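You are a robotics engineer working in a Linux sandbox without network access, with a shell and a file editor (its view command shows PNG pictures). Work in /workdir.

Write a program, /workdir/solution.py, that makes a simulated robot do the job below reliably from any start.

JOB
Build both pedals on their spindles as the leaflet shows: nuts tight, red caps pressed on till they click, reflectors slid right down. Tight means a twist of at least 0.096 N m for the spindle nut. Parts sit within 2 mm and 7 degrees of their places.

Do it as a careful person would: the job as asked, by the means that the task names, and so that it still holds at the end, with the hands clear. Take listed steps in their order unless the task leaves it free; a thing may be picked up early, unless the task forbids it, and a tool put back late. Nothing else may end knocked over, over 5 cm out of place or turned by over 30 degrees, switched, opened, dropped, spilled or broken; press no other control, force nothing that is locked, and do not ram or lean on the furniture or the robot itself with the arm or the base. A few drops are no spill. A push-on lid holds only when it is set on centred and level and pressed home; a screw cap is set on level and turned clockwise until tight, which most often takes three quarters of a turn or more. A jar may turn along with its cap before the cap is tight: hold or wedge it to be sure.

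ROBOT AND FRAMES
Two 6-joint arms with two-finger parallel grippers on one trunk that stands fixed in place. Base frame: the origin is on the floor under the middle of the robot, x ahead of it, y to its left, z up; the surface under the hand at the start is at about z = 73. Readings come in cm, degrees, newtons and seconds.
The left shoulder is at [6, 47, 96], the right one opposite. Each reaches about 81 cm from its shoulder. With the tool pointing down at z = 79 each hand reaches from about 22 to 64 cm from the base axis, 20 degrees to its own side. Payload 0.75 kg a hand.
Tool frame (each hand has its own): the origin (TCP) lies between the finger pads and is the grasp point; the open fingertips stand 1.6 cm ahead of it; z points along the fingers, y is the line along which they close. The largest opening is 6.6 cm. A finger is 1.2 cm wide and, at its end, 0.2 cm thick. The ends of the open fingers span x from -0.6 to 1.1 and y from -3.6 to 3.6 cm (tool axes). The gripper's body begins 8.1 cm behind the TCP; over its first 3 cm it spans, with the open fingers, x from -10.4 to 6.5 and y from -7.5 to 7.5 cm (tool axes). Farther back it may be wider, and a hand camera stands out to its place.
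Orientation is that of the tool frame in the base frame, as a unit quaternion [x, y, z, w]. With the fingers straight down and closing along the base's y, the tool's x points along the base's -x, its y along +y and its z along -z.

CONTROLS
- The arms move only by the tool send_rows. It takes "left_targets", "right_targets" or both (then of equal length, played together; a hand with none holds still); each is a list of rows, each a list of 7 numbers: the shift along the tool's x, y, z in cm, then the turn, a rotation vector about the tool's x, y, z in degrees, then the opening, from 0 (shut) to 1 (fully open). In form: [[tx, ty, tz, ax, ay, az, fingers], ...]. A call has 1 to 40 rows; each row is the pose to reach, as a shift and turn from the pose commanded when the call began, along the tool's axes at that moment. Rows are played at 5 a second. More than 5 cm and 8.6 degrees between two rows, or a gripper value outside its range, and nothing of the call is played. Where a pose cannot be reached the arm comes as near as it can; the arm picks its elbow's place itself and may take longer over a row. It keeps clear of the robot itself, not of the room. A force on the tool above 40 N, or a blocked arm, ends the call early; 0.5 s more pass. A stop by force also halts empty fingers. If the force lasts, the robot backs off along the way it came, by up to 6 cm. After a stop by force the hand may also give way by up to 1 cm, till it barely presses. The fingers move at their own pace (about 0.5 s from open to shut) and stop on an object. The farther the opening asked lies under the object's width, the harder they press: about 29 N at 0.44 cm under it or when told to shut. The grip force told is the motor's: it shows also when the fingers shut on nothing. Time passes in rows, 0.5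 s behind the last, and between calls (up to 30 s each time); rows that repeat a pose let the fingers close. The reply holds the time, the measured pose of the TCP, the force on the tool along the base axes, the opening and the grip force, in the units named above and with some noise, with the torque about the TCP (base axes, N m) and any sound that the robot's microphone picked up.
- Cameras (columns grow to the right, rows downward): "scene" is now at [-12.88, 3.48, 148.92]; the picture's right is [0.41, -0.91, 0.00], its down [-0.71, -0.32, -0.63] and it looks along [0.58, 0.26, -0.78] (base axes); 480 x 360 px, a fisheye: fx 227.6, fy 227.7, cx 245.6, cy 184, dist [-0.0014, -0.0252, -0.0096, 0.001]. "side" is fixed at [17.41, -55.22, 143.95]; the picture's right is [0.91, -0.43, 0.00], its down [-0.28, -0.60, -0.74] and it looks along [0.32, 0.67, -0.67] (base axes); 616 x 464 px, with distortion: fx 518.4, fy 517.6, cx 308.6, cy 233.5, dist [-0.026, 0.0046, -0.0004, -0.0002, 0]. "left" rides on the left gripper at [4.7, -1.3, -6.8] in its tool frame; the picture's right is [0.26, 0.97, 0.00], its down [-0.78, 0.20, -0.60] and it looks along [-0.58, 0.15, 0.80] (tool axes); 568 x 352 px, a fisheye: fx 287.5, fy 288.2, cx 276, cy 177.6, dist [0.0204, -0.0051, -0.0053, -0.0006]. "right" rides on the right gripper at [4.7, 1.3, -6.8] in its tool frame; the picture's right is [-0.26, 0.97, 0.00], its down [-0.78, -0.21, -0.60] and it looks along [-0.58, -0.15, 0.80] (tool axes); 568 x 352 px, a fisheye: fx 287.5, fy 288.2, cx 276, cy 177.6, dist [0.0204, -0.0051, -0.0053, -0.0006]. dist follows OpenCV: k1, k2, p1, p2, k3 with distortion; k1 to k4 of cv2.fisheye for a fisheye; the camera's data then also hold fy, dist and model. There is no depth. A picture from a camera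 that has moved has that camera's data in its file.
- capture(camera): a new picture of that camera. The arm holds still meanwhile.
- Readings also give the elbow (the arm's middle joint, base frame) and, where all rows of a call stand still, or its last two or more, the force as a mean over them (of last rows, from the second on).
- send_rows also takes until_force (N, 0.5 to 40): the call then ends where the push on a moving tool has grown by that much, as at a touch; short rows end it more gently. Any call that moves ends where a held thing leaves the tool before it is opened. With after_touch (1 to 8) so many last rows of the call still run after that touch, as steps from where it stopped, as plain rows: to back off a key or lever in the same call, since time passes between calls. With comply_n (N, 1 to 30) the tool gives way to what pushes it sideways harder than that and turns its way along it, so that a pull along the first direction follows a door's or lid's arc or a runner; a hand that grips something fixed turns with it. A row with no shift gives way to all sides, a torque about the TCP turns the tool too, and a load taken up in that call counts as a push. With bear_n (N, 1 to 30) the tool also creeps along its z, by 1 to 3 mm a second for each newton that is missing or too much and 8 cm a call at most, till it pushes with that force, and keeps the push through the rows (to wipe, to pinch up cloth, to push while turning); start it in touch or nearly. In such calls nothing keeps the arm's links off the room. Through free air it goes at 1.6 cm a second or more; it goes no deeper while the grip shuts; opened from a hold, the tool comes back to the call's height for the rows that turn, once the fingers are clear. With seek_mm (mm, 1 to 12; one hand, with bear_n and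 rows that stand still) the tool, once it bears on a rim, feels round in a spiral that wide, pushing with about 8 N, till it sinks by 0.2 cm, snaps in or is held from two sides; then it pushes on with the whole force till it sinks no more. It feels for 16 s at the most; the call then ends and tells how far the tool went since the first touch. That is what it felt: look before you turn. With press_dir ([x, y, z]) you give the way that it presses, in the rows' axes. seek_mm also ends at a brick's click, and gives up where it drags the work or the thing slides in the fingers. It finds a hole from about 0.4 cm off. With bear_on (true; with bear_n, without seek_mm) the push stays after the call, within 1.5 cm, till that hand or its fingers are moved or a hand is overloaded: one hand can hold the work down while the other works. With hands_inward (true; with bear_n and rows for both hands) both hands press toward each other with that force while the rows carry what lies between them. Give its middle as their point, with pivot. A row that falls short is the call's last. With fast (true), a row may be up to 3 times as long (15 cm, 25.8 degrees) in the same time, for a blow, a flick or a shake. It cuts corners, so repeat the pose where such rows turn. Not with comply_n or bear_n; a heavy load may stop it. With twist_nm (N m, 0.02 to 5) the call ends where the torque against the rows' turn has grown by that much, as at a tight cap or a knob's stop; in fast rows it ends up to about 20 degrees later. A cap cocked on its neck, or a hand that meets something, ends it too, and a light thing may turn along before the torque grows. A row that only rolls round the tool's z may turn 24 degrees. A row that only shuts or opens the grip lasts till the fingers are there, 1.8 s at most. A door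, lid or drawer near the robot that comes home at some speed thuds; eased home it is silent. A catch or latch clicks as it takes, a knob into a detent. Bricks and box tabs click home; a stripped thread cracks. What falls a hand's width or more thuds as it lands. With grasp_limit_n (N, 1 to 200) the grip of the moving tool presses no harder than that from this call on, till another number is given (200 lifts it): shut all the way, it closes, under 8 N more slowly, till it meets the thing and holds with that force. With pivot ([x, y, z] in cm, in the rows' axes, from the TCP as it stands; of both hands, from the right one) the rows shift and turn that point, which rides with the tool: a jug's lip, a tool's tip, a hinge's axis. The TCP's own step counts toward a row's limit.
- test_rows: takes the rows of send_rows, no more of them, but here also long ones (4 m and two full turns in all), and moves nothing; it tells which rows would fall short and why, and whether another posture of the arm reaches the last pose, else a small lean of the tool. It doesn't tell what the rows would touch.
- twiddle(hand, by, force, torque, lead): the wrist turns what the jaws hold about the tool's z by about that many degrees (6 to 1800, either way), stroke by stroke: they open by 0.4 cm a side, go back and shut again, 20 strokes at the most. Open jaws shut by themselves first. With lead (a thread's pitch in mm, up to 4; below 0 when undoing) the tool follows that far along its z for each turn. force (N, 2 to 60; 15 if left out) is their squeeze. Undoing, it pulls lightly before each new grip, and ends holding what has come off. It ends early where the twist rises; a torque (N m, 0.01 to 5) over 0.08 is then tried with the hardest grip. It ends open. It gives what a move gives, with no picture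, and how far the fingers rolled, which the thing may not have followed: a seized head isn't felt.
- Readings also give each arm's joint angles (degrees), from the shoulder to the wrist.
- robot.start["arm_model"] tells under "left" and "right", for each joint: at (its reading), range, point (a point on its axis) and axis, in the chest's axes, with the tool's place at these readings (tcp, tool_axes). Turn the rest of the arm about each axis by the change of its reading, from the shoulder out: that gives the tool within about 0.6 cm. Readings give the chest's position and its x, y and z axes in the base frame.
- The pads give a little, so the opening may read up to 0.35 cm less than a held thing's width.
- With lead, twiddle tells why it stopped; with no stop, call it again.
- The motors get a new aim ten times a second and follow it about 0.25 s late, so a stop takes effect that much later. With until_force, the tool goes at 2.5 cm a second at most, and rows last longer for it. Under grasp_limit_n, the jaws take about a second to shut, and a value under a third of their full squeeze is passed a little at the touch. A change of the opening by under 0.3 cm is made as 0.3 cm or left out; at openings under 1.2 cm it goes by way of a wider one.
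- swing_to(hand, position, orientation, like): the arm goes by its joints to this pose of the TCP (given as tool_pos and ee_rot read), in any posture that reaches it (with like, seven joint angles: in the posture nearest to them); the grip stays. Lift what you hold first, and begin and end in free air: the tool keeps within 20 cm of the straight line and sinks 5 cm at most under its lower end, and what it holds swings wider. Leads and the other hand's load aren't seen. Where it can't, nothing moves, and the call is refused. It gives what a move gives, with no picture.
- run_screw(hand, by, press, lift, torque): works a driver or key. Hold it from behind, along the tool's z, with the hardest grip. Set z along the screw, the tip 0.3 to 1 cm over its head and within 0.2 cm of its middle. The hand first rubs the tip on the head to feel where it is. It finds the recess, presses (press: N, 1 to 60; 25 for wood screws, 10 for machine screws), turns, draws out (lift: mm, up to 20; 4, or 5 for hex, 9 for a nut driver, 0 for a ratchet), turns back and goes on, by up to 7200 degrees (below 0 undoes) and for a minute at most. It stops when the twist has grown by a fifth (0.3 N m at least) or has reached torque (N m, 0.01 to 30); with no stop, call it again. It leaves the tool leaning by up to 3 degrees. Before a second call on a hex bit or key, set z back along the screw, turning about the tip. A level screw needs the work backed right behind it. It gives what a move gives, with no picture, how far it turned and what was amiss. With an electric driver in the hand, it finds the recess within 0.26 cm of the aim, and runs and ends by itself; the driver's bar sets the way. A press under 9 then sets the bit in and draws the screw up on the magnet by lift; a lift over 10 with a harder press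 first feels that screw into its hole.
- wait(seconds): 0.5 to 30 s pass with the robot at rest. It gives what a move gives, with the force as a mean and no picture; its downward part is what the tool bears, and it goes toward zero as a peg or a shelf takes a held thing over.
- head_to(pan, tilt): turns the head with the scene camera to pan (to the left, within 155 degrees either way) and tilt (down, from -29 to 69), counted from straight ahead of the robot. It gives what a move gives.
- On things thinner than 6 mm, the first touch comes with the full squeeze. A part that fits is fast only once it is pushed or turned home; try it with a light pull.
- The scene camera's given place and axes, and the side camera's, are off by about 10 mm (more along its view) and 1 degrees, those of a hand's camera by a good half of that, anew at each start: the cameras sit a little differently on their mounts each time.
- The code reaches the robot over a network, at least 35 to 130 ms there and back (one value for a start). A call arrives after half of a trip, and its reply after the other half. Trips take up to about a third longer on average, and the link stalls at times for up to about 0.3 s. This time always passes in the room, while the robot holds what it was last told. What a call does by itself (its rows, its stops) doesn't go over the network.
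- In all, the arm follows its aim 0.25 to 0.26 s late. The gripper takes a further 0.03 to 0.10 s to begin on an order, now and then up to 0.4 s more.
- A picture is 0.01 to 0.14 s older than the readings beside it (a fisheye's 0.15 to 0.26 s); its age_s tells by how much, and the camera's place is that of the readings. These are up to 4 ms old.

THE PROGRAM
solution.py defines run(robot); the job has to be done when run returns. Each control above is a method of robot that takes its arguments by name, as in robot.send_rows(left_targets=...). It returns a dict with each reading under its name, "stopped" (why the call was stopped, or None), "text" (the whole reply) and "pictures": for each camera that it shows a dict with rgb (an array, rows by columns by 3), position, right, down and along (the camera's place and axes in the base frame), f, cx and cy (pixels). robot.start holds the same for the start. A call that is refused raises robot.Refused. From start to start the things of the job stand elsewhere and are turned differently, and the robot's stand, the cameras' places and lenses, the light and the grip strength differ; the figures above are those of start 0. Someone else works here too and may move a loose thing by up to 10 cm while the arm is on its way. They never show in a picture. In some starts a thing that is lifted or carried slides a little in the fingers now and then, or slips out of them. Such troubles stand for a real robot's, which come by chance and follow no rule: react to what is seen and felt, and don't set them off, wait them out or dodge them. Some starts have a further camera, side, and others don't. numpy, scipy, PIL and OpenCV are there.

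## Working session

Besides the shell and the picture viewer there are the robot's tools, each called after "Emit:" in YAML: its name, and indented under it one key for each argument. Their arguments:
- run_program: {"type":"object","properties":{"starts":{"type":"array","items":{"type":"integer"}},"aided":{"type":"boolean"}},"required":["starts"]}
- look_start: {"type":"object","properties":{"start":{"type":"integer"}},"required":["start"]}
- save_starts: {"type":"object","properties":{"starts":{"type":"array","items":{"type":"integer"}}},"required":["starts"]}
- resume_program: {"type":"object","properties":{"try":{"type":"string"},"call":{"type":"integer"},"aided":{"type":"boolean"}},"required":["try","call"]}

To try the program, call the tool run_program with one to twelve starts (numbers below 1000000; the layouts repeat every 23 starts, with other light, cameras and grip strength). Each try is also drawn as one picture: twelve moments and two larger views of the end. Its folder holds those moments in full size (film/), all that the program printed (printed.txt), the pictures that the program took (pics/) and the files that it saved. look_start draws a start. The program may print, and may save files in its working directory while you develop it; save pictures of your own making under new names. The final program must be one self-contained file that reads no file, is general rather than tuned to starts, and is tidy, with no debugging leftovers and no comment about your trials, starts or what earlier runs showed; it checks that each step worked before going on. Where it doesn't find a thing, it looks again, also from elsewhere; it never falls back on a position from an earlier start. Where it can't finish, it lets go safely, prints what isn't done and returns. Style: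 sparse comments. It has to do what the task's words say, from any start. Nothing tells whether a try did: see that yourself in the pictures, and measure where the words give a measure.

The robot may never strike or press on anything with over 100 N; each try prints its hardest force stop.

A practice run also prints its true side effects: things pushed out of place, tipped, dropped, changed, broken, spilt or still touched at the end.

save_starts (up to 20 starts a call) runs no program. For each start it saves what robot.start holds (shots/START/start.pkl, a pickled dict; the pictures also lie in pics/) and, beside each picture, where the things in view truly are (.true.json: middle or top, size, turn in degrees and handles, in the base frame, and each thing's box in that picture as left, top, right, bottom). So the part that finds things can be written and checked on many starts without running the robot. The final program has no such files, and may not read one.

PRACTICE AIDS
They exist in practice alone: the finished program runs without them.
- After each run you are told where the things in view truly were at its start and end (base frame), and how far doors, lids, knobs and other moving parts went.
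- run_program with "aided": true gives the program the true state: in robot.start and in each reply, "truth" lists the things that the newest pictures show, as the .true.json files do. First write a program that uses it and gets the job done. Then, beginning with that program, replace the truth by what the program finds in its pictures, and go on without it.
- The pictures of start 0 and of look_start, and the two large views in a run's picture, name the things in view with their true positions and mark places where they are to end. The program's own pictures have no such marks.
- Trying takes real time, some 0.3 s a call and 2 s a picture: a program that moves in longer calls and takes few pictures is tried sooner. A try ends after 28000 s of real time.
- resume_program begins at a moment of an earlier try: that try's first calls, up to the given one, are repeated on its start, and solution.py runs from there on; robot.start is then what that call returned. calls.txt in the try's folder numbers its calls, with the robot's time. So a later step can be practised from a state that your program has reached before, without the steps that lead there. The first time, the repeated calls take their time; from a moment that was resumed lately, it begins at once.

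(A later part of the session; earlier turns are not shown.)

View /workdir/runs/067_start322/film.png

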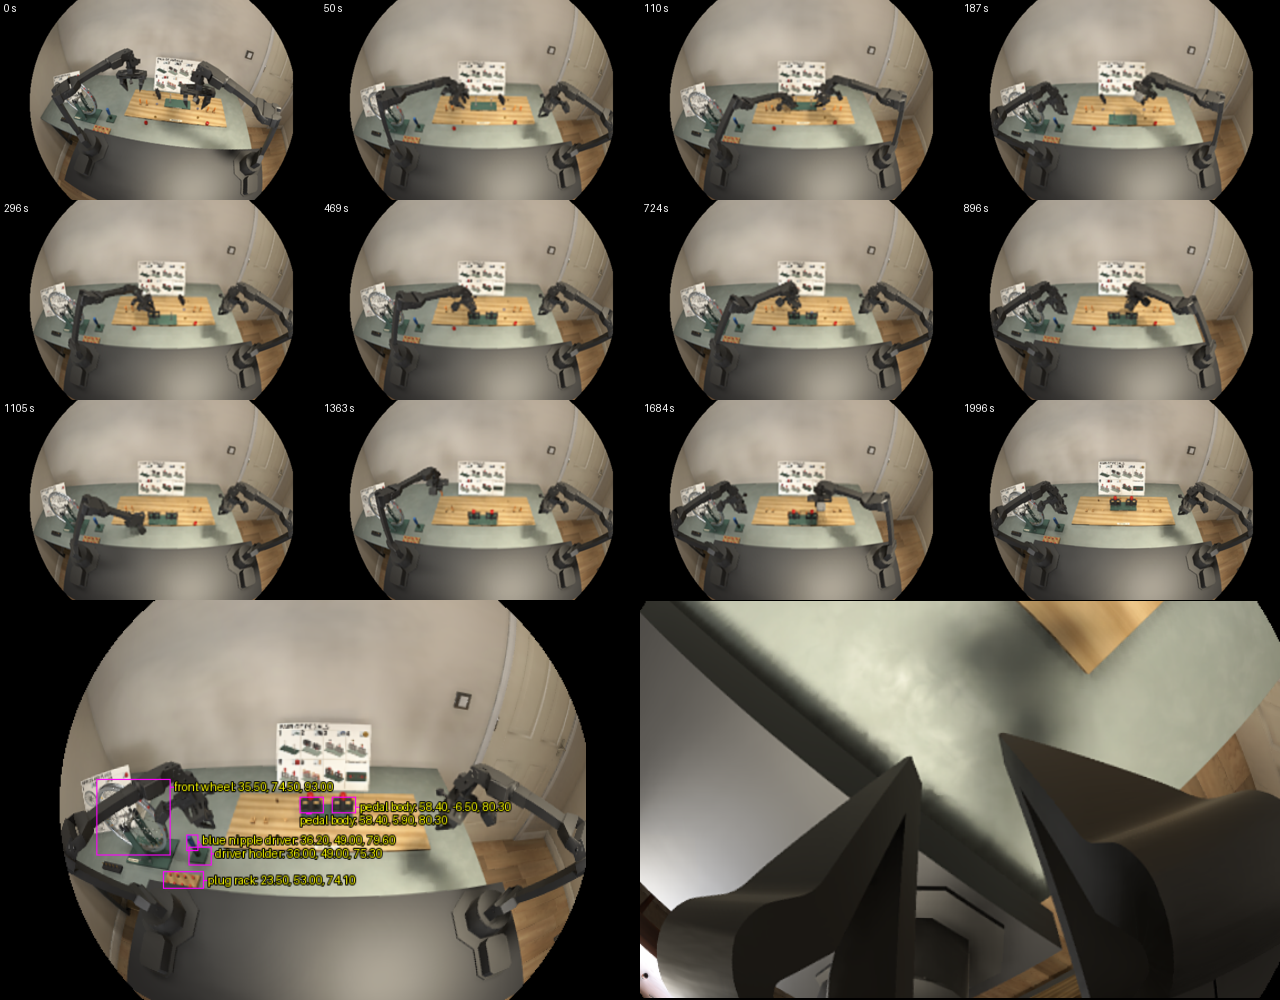

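Emit:
run_program:
  starts: [324,325,326,327]

```text
start 324: the program ran to its end; ended at 2029 s after 1386 calls; force stops 0; side effects: none; picture: runs/068_start324/film.png
truly, at the start (base frame, cm): pedal body middle [66.1, 23.5, 77.7], turned -23.0 degrees; pedal bearing middle [55.5, 21.0, 75.3], turned -90.0 degrees; amber reflector middle [54.5, 29.0, 77.0], turned -90.0 degrees; amber reflector middle [54.5, 34.5, 77.0], turned -90.0 degrees; pedal body middle [67.6, -16.1, 77.7], turned -52.0 degrees; pedal bearing middle [55.5, -12.0, 75.3], turned -90.0 degrees; amber reflector middle [54.5, -20.0, 77.0], turned -90.0 degrees; amber reflector middle [54.5, -25.5, 77.0], turned -90.0 degrees; spindle nut middle [41.1, 26.9, 74.6], turned 125.0 degrees; dust cap middle [46.5, 29.0, 75.3], turned -90.0 degrees; spindle nut middle [47.0, -12.0, 74.6], turned -90.0 degrees; dust cap middle [39.4, -17.0, 74.6], turned -49.0 degrees; blue nipple driver middle [36.2, 54.0, 79.6], turned -90.0 degrees; driver holder middle [36.0, 54.0, 75.3], turned -90.0 degrees; rim plug middle [25.3, 52.6, 75.2], turned -90.0 degrees; pedal parts board middle [56.5, 4.5, 74.7], turned -90.0 degrees
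truly, at the end (base frame, cm): pedal body middle [58.3, 10.7, 80.3], turned -89.0 degrees; pedal bearing middle [58.3, 10.7, 83.7], turned -140.0 degrees; amber reflector middle [58.2, 14.5, 80.3], turned -89.0 degrees; amber reflector middle [58.3, 6.7, 80.3], turned -89.0 degrees; pedal body middle [58.3, -1.7, 80.3], turned 91.0 degrees; pedal bearing middle [58.3, -1.7, 83.7], turned -35.0 degrees; amber reflector middle [58.3, -5.6, 80.3], turned -89.0 degrees; amber reflector middle [58.3, 2.1, 80.3], turned -89.0 degrees; spindle nut middle [58.2, 10.7, 84.4], turned -43.0 degrees; dust cap middle [58.3, 10.7, 84.3], turned 87.0 degrees; spindle nut middle [58.3, -1.7, 84.4], turned -48.0 degrees; dust cap middle [58.3, -1.7, 84.3], turned 28.0 degrees; blue nipple driver middle [36.2, 54.0, 79.6], turned -90.0 degrees; rim plug middle [25.3, 52.6, 75.2], turned -90.0 degrees; rim plug middle [21.7, 52.6, 75.2], turned -90.0 degrees; driver holder middle [36.0, 54.0, 75.3], turned -90.0 degrees
Trouble: a hand has caught or slipped while pushing the holder
Both pedals are built.

start 325: the program ran to its end; ended at 1913 s after 1284 calls; force stops 0; side effects: none; picture: runs/068_start325/film.png
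truly, at the start (base frame, cm): pedal body middle [68.2, 16.2, 77.7], turned 100.0 degrees; pedal bearing middle [55.5, 21.0, 75.3], turned -90.0 degrees; amber reflector middle [54.5, 29.0, 77.0], turned -90.0 degrees; amber reflector middle [54.5, 34.5, 77.0], turned -90.0 degrees; pedal body middle [59.5, -12.4, 77.7], turned -89.0 degrees; pedal bearing middle [55.5, -12.0, 75.3], turned -90.0 degrees; amber reflector middle [54.5, -20.0, 77.0], turned -90.0 degrees; amber reflector middle [54.5, -25.5, 77.0], turned -90.0 degrees; spindle nut middle [32.8, 19.2, 73.4], turned 166.0 degrees; dust cap middle [38.3, 25.4, 74.1], turned -161.0 degrees; spindle nut middle [47.4, -15.5, 74.6], turned 136.0 degrees; dust cap middle [46.5, -20.0, 75.3], turned -90.0 degrees; blue nipple driver middle [36.2, 54.0, 79.6], turned -90.0 degrees; driver holder middle [36.0, 54.0, 75.3], turned -90.0 degrees; rim plug middle [25.3, 52.6, 75.2], turned -90.0 degrees; pedal holder middle [58.5, 4.5, 79.6], turned -90.0 degrees
truly, at the end (base frame, cm): pedal body middle [58.2, 10.5, 80.3], turned 90.0 degrees; pedal bearing middle [58.2, 10.6, 83.7], turned -148.0 degrees; amber reflector middle [58.2, 14.4, 80.3], turned -90.0 degrees; amber reflector middle [58.2, 6.6, 80.3], turned -90.0 degrees; pedal body middle [58.4, -1.9, 80.3], turned -90.0 degrees; pedal bearing middle [58.4, -1.9, 83.7], turned -84.0 degrees; amber reflector middle [58.4, -5.7, 80.3], turned -90.0 degrees; amber reflector middle [58.4, 2.1, 80.3], turned -90.0 degrees; spindle nut middle [58.2, 10.5, 84.4], turned -32.0 degrees; dust cap middle [58.2, 10.5, 84.3], turned -31.0 degrees; spindle nut middle [58.4, -1.8, 84.4], turned 88.0 degrees; dust cap middle [58.4, -1.9, 84.3], turned -178.0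 degrees; blue nipple driver middle [36.2, 54.0, 79.6], turned -90.0 degrees; driver holder middle [36.0, 54.0, 75.3], turned -90.0 degrees; rim plug middle [25.3, 59.8, 75.2], turned -90.0 degrees; plug rack middle [23.5, 58.0, 74.1], turned -90.0 degrees
Trouble: a bearing does not go home
Both pedals are built.

start 326: the program ran to its end; ended at 1956 s after 1337 calls; force stops 0; side effects: none; picture: runs/068_start326/film.png
truly, at the start (base frame, cm): pedal body middle [68.0, 13.5, 77.7], turned 51.0 degrees; pedal bearing middle [55.5, 21.0, 75.3], turned -90.0 degrees; amber reflector middle [54.5, 29.0, 77.0], turned -90.0 degrees; amber reflector middle [54.5, 34.5, 77.0], turned -90.0 degrees; pedal body middle [61.1, -12.9, 77.7], turned 123.0 degrees; pedal bearing middle [55.5, -12.0, 75.3], turned -90.0 degrees; amber reflector middle [54.5, -20.0, 77.0], turned -90.0 degrees; amber reflector middle [54.5, -25.5, 77.0], turned -90.0 degrees; spindle nut middle [47.8, 14.3, 74.6], turned -178.0 degrees; dust cap middle [37.0, 22.8, 74.1], turned -77.0 degrees; spindle nut middle [40.5, -10.7, 73.9], turned 90.0 degrees; dust cap middle [36.8, -15.0, 74.1], turned -29.0 degrees; blue nipple driver middle [36.2, 54.0, 79.6], turned -90.0 degrees; driver holder middle [36.0, 54.0, 75.3], turned -90.0 degrees; rim plug middle [25.3, 52.6, 75.2], turned -90.0 degrees; pedal holder middle [58.5, 4.5, 79.6], turned -90.0 degrees
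truly, at the end (base frame, cm): pedal body middle [58.5, 10.7, 80.3], turned 89.0 degrees; pedal bearing middle [58.5, 10.7, 83.7], turned -152.0 degrees; amber reflector middle [58.6, 14.5, 80.3], turned -91.0 degrees; amber reflector middle [58.4, 6.7, 80.3], turned -91.0 degrees; pedal body middle [58.4, -1.7, 80.3], turned -91.0 degrees; pedal bearing middle [58.4, -1.7, 83.7], turned -82.0 degrees; amber reflector middle [58.3, -5.6, 80.3], turned -91.0 degrees; amber reflector middle [58.4, 2.2, 80.3], turned -91.0 degrees; spindle nut middle [58.5, 10.7, 84.4], turned -106.0 degrees; dust cap middle [58.5, 10.7, 84.3], turned 142.0 degrees; spindle nut middle [58.4, -1.7, 84.4], turned -45.0 degrees; dust cap middle [58.4, -1.7, 84.3], turned 109.0 degrees; blue nipple driver middle [36.2, 54.0, 79.6], turned -90.0 degrees; rim plug middle [25.3, 52.6, 75.2], turned -90.0 degrees; rim plug middle [21.7, 52.6, 75.2], turned -90.0 degrees; driver holder middle [36.0, 54.0, 75.3], turned -90.0 degrees
Both pedals are built.

start 327: the program ran to its end; ended at 2110 s after 1452 calls; force stops 0; side effects: none; picture: runs/068_start327/film.png
truly, at the start (base frame, cm): pedal body middle [68.3, 16.0, 77.7], turned -88.0 degrees; pedal bearing middle [55.5, 16.0, 75.3], turned -90.0 degrees; amber reflector middle [54.5, 24.0, 77.0], turned -90.0 degrees; amber reflector middle [54.5, 29.5, 77.0], turned -90.0 degrees; pedal body middle [63.4, -16.2, 77.7], turned 26.0 degrees; pedal bearing middle [55.5, -17.0, 75.3], turned -90.0 degrees; amber reflector middle [54.5, -25.0, 77.0], turned -90.0 degrees; amber reflector middle [54.5, -30.5, 77.0], turned -90.0 degrees; spindle nut middle [44.9, 5.5, 74.6], turned 32.0 degrees; dust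 cap middle [37.3, 20.8, 74.1], turned 12.0 degrees; spindle nut middle [43.0, -15.1, 74.6], turned -14.0 degrees; dust cap middle [41.2, -22.3, 75.3], turned -49.0 degrees; blue nipple driver middle [36.2, 49.0, 79.6], turned -90.0 degrees; driver holder middle [36.0, 49.0, 75.3], turned -90.0 degrees; rim plug middle [25.3, 47.6, 75.2], turned -90.0 degrees; rim plug middle [21.7, 47.6, 75.2], turned -90.0 degrees
truly, at the end (base frame, cm): pedal body middle [58.5, 5.6, 80.3], turned -89.0 degrees; pedal bearing middle [58.5, 5.6, 83.7], turned -100.0 degrees; amber reflector middle [58.4, 9.5, 80.3], turned -89.0 degrees; amber reflector middle [58.6, 1.7, 80.3], turned -89.0 degrees; pedal body middle [58.7, -6.8, 80.3], turned 90.0 degrees; pedal bearing middle [58.7, -6.8, 83.7], turned -110.0 degrees; amber reflector middle [58.7, -10.7, 80.3], turned -90.0 degrees; amber reflector middle [58.7, -2.9, 80.3], turned -90.0 degrees; spindle nut middle [58.5, 5.6, 84.4], turned 14.0 degrees; dust cap middle [58.5, 5.6, 84.3], turned 174.0 degrees; spindle nut middle [58.7, -6.8, 84.4], turned -32.0 degrees; dust cap middle [58.7, -6.8, 84.3], turned 134.0 degrees; blue nipple driver middle [36.2, 49.0, 79.6], turned -90.0 degrees; driver holder middle [36.0, 49.0, 75.3], turned -90.0 degrees; plug rack middle [23.5, 53.0, 74.1], turned -90.0 degrees; front wheel middle [35.5, 74.5, 93.0], turned -90.0 degrees
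Both pedals are built.
```

```bash
cd /workdir; cmp solution.py old/final_067.py && echo same; grep -n "#" solution.py | head -60; grep -n "does not go home" -B32 -A6 solution.py | head -120
```

```text
same
446:# Outline of the +y finger with shut jaws, in tool axes: back of the finger, its tip and its far edge.
508:# The board's frame lies on its top, under the middle of the holder; a part's frame lies in its foot.
557:    # A bearing's steel mirrors all around it, so it is matched by the middle line of its seal.
570:# How far a command leads a joint that moves backward, and one that moves forward.
573:STIFFNESS = np.array([1.0, 4.5, 4.2, 0.25, 1.0, 0.15])  # N m per degree
574:# Joint offsets, their share that grows with reach, the shoulder's place, and what is left at the tool.
769:GOOD = 0.42  # share of a thing's edges that have to agree
1277:# How high over a part's foot the fingertips pinch it, how wide it is there, and how hard it is squeezed.
1280:# Other heights that will do to get a part out of an awkward place.
1520:# Where a part is tried next when it catches on its way down: how far off, and the angle from the way to the shoulder.
1714:        # Where the way in is too short to be felt, it is the centring that tells.
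1750:TIGHT = 0.15  # N m as read: the 0.096 that is asked, the wrist's friction and a margin
2148:# Heights of a part's foot where it meets the work and where it is let go, and how near to that it has to come.
2020-            self.approach(arm, goal, body, SEAT["body"] + 5.5, 4)
2021-            arm.jaws(0, grasp_limit_n=15)
2022-            start = arm.q[5]
2023-            self.roll(arm, np.clip(arm.command[5] + arm.side * turn, -170, 170), 6)
2024-            body.state = body.state @ pose(R=rz(arm.side * (arm.q[5] - start)))
2025-            self.loosen(body, (0.02, 0.02, 0.1, 0.3, 0.3, 2 + 0.05 * abs(turn)))
2026-            arm.jaws(4)
2027-            arm.slide(up(arm.pose, 4))
2028-            self.inspect(arm, body)
2029-        raise Failed("a body does not line up")
2030-
2031-    def press(self, arm, part, opening, strongest):
2032-        """Pushes a part down with both fingertips, ever harder, till it is home."""
2033-        length, seat = part.model.high[2], SEAT[part.kind]
2034-        goal = self.from_above(arm, part, range(0, 360, 15), pose(-FINGERTIP * EX))
2035-        self.approach(arm, goal, part, self.foot(part) + length + 0.3, opening)
2036-        force, height, arm.clicked = 0, self.tip_height(arm), False
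2037-        try:
2038-            while force <= strongest and not arm.clicked and height > seat + length - 0.4:
2039-                arm.nudge(goal(height - 0.15), FINGERTIP, arm.strain(-force * EZ, apply(arm.pose, FINGERTIP)))
2040-                before, height = height, self.tip_height(arm)
2041-                if height > before - 0.04:
2042-                    if height < seat + length + (0.08 if force < 20 else 0.18) and force >= 8 and part.kind != "cap":
2043-                        break
2044-                    force += 4
2045-        except Stopped:
2046-            height = min(height, self.tip_height(arm))
2047-        arm.slide(goal(max(height, TIP) + 2))
2048-        sunk = up(part.state, max(height - length, seat) - self.foot(part))
2049-        self.place(part, part.parent, pose(sunk[:3, 3], rz(heading(sunk[:, 0]))), SEATED)
2050-        self.loosen(part, (0, 0, 0.1, 0, 0, 0))
2051-        if max(height - length, self.inspect(arm, part)) > seat + 0.2 and not arm.clicked:
2052:            raise Failed(f"a {part.kind} does not go home")
2053-
2054-    def grip_nut(self, arm, nut):
2055-        """Closes the jaws on a nut's upper half, with the wrist rolled as it is."""
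2056-        azimuth = heading(-(inv(self.holder.pose) @ arm.pose)[:, 0])
2057-        arm.settle(self.from_above(arm, nut, [azimuth])(self.foot(nut) + 0.4), 1.6 * EZ, 0.1, tries=5)
2058-        arm.jaws(0, grasp_limit_n=200)
```

View /workdir/runs/068_start325/film.png

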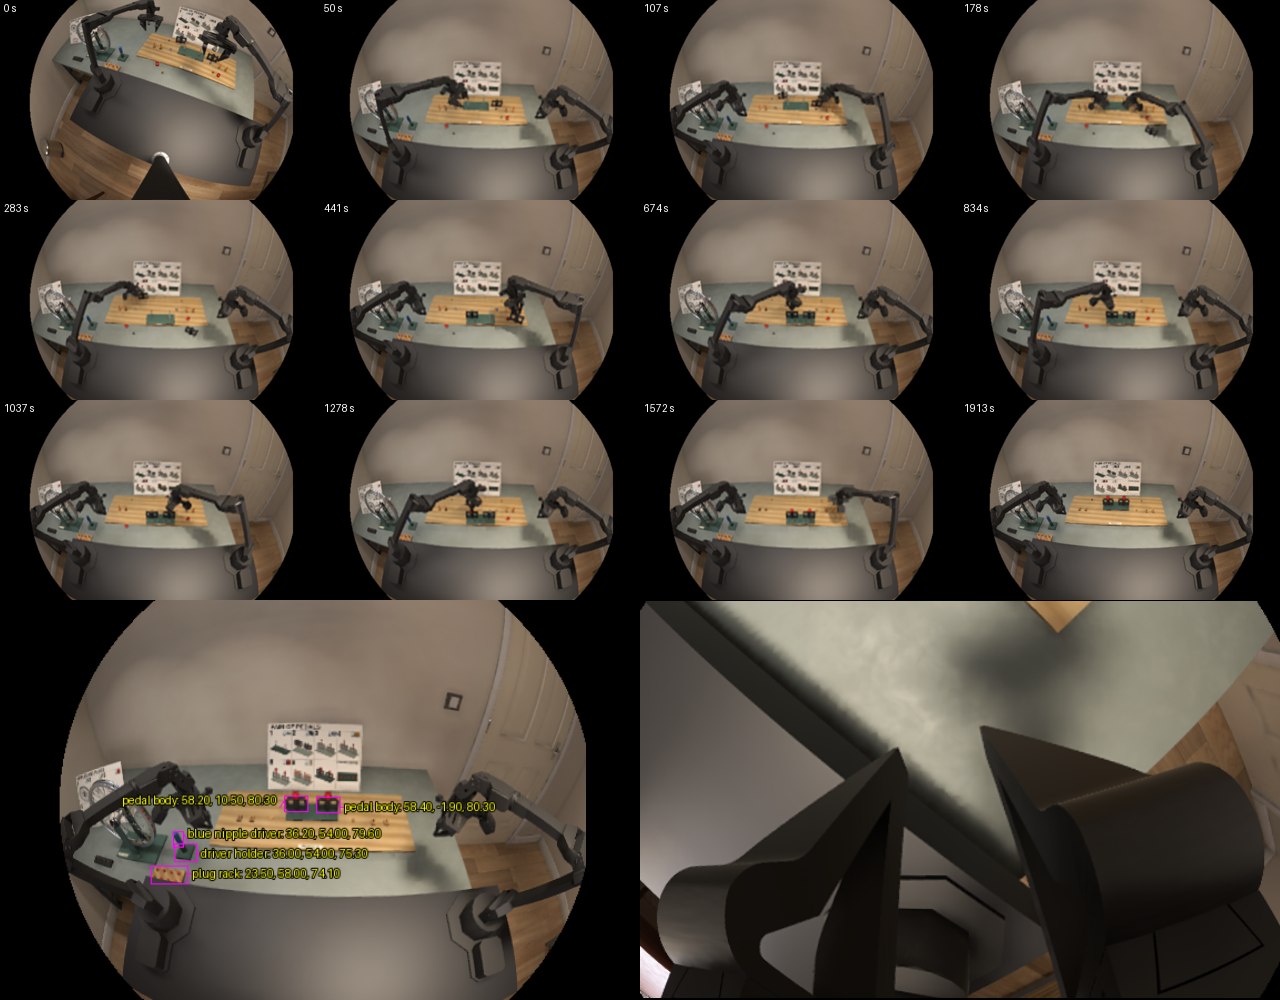

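```bash
cd /workdir; ls runs/068_start325; head -3 runs/068_start325/calls.txt | cut -c1-250; for d in runs/067_start3* runs/068_start3*; do echo "$d thud=$(grep -ci thud $d/calls.txt) crack=$(grep -ci crack $d/calls.txt) click=$(grep -ci click $d/calls.txt) slip=$(grep -ciE 'slip|left the|leaves' $d/calls.txt) trouble=$(grep -c Trouble $d/printed.txt)"; done; cat runs/067_start3*/calls.txt runs/068_start3*/calls.txt | sed -E 's/[-0-9.]+//g' | cut -c1-140 | sort | uniq -c | sort -rn | head -20; grep -n "def clear_way\|def make_room\|def set_down\|def restage\|set_down(" solution.py
```

```text
calls.txt
film
film.png
pics
printed.txt
solution.py
1 0.8 s swing_to
2 5.3 s send_rows
3 6.1 s swing_to
runs/067_start318 thud=0 crack=0 click=0 slip=0 trouble=0
runs/067_start319 thud=0 crack=0 click=0 slip=0 trouble=0
runs/067_start320 thud=0 crack=0 click=0 slip=0 trouble=0
runs/067_start321 thud=0 crack=0 click=0 slip=0 trouble=0
runs/067_start322 thud=0 crack=0 click=0 slip=0 trouble=1
runs/067_start323 thud=0 crack=0 click=0 slip=0 trouble=0
runs/068_start324 thud=0 crack=0 click=0 slip=0 trouble=1
runs/068_start325 thud=0 crack=0 click=0 slip=0 trouble=1
runs/068_start326 thud=0 crack=0 click=0 slip=0 trouble=0
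runs/068_start327 thud=0 crack=0 click=0 slip=0 trouble=0
  10654   s send_rows
   1830   s capture
    960   s swing_to
     10   s head_to
1673:    def set_down(self, arm, goals):
1683:    def restage(self, part, side):
1691:                return self.set_down(plan[0], goals(part.state))
1738:                        self.set_down(arm, self.resting(arm.held, spots, True, arm.held.state))
```

```bash
cd /workdir; grep -n "restage(\|Trouble" solution.py; sed -n 1680,1748p solution.py; grep -n "def draw\|def pull\|def bring\|def clear" solution.py; sed -n '/self.restage(body/,+1p' solution.py; grep -n -B14 -A4 "self.restage(body" solution.py
```

```text
1683:    def restage(self, part, side):
1704:            self.restage(part, side)
1844:            self.restage(part, np.sign(part.at[1]))
2130:                print("Trouble:", trouble)
        arm.slide(self.release(arm, self.board, inv(self.board.pose) @ M, AT_REST))
        self.look(arm)

    def restage(self, part, side):
        """Moves a part to a free place where the arm of this side can take it, and rights it as far as one grip can."""
        spots, inverted = self.free_spots(part, side), part.axis[2] < -0.5
        for some, any_grip in ((spots[:4], False), (spots[4:60:6], False), (spots[:30:5], True)):
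            goals = functools.partial(self.resting, part, some, inverted or any_grip)
            plan = self.transfer(part, goals, 2.5, any_grip=any_grip)
            if plan:
                self.pick(part, *plan)
                return self.set_down(plan[0], goals(part.state))
        raise Failed(f"a {part.kind} lies where no hand can take it")

    def fetch(self, part, side, goals, rise):
        """Takes a part so that it can go to one of the goals. Returns the arm that holds it."""
        for turn in range(4):
            if part in self.lost:
                self.search(part)
            self.examine(part)
            plan = self.transfer(part, lambda grip: goals, rise, 8 + 3 * turn)
            if plan:
                self.pick(part, *plan)
                return plan[0]
            self.restage(part, side)
        raise Failed(f"there is no good grip on a {part.kind}")

    def insert(self, arm, goals, entry, enough):
        """Brings the held part over a goal, and down from the entry's height till it is there or near enough."""
        part = arm.held
        goal = self.carry(arm, goals, entry + 1)
        for height in (entry + 0.5, entry + 0.25):
            self.hover(arm, goal, height)
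            self.check_grip(arm)
        # Where the way in is too short to be felt, it is the centring that tells.
        height, misses, shallow = entry, 0, entry < 0.3
        while misses < len(PECKS):
            distance, turn = PECKS[0 if shallow else misses]
            offset = -distance * rz(radial(arm, goal.at) + turn)[:2, 0]
            self.hover(arm, goal, height + 0.25, offset, 6)
            path = self.sink(arm, goal, 0.05, offset)
            before, height = height, path[-1, 2]
            if height < enough or shallow and min(path[:, 2] + 2 * norm(path[:, :2])) < 0.3 + 0.03 * misses:
                return goal
            if height < before - 0.5 or misses % 4 == 1 or shallow:
                self.hover(arm, goal, height + 0.3, tries=3)
                self.check_grip(arm)
            misses = 0 if height < before - 0.5 else misses + 1
        raise Failed(f"a {part.kind} does not go down")

    def make_safe(self):
        """After trouble: sets down what is held, notes what has fallen, and opens the hands."""
        for arm in self.arms:
            for first in (0, 6, 18):
                with contextlib.suppress(Failed):
                    arm.rest(4)
                    if arm.held and arm.width > 0.25:
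                        spots = self.free_spots(arm.held, arm.side)[first:first + 12]
                        self.set_down(arm, self.resting(arm.held, spots, True, arm.held.state))
                    break
            if arm.held:
                part, arm.held = arm.held, None
                self.put(part, part.pose, AT_REST)
                self.lose(part)
            if not arm.opening:
                with contextlib.suppress(Failed):
                    arm.jaws(arm.width + 1.2)


1301:def clearance(points, room, things):
1836:    def draw_holder_near(self):
```

```bash
cd /workdir; sed -n 1834,1850p solution.py; sed -n 2120,2165p solution.py; cmp solution.py runs/068_start325/solution.py && cmp solution.py runs/067_start318/solution.py && echo unchanged
```

```text
                    return part

    def draw_holder_near(self):
        for _ in range(8):
            while self.lost:
                self.search(self.lost[0])
            part = self.in_the_way()
            if not part:
                break
            self.examine(part)
            self.restage(part, np.sign(part.at[1]))
        else:
            raise Failed("the holder's way cannot be cleared")
        if not self.home:
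            self.home = self.add(Thing("home", self.holder.state, self.board), np.zeros(6))
            self.hand_over(self.home, None)
        self.take_holder(lambda arm: self.hauling(arm, [self.holder.pose])[0], 3.2)
        if self.foot(part) > SEAT[kind] + 0.35:
            raise Failed(f"a {kind} stands too high")

    def attempt(self, action, *arguments):
        """Does a step; after trouble it makes all safe and tries again. Returns whether it is done."""
        for _ in range(7):
            try:
                action(*arguments)
                return True
            except (Failed, ArithmeticError, LookupError, ValueError) as trouble:
                print("Trouble:", trouble)
                self.make_safe()
        return False

    def steps(self):
        steps = [("finding the board", self.find_board), ("finding the parts", self.take_stock),
                 ("drawing the holder near", self.draw_holder_near)]
        for kind, arm in itertools.product(("body", "bearing", "nut", "cap"), self.arms):
            steps.append((f"the {arm.name} {kind}", self.build, kind, arm.side))
        for arm, (name, slot) in itertools.product(self.arms, (("inner", -1), ("outer", 1))):
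            steps.append((f"the {arm.name} {name} reflector", self.build, "reflector", arm.side, slot))
        return steps

    def withdraw(self):
        for arm in self.arms:
            self.park(arm)


# Heights of a part's foot where it meets the work and where it is let go, and how near to that it has to come.
ENTRY = {"body": (TIP, 2.6, 0.8), "bearing": (TIP, 10.6, 0.06), "nut": (TIP, 10.4, 0.22), "cap": (TIP, 9.4, 0.3),
         "reflector": (8.7, 5.6, 1.5)}


def run(robot):
    job = Job(robot)
    steps = job.steps()
    while steps and job.attempt(*steps[0][1:]):
        steps.pop(0)
    undone = [step[0] for step in steps]
    if not job.attempt(job.push_holder_back):
        undone.append("pushing the holder back")
    if not steps and not job.attempt(job.check_pedals):
        undone.append("keeping the pedals in line")
    if job.board:
        job.attempt(job.withdraw)
    print("Not done: " + ", ".join(undone) if undone else "Both pedals are built.")
unchanged
```

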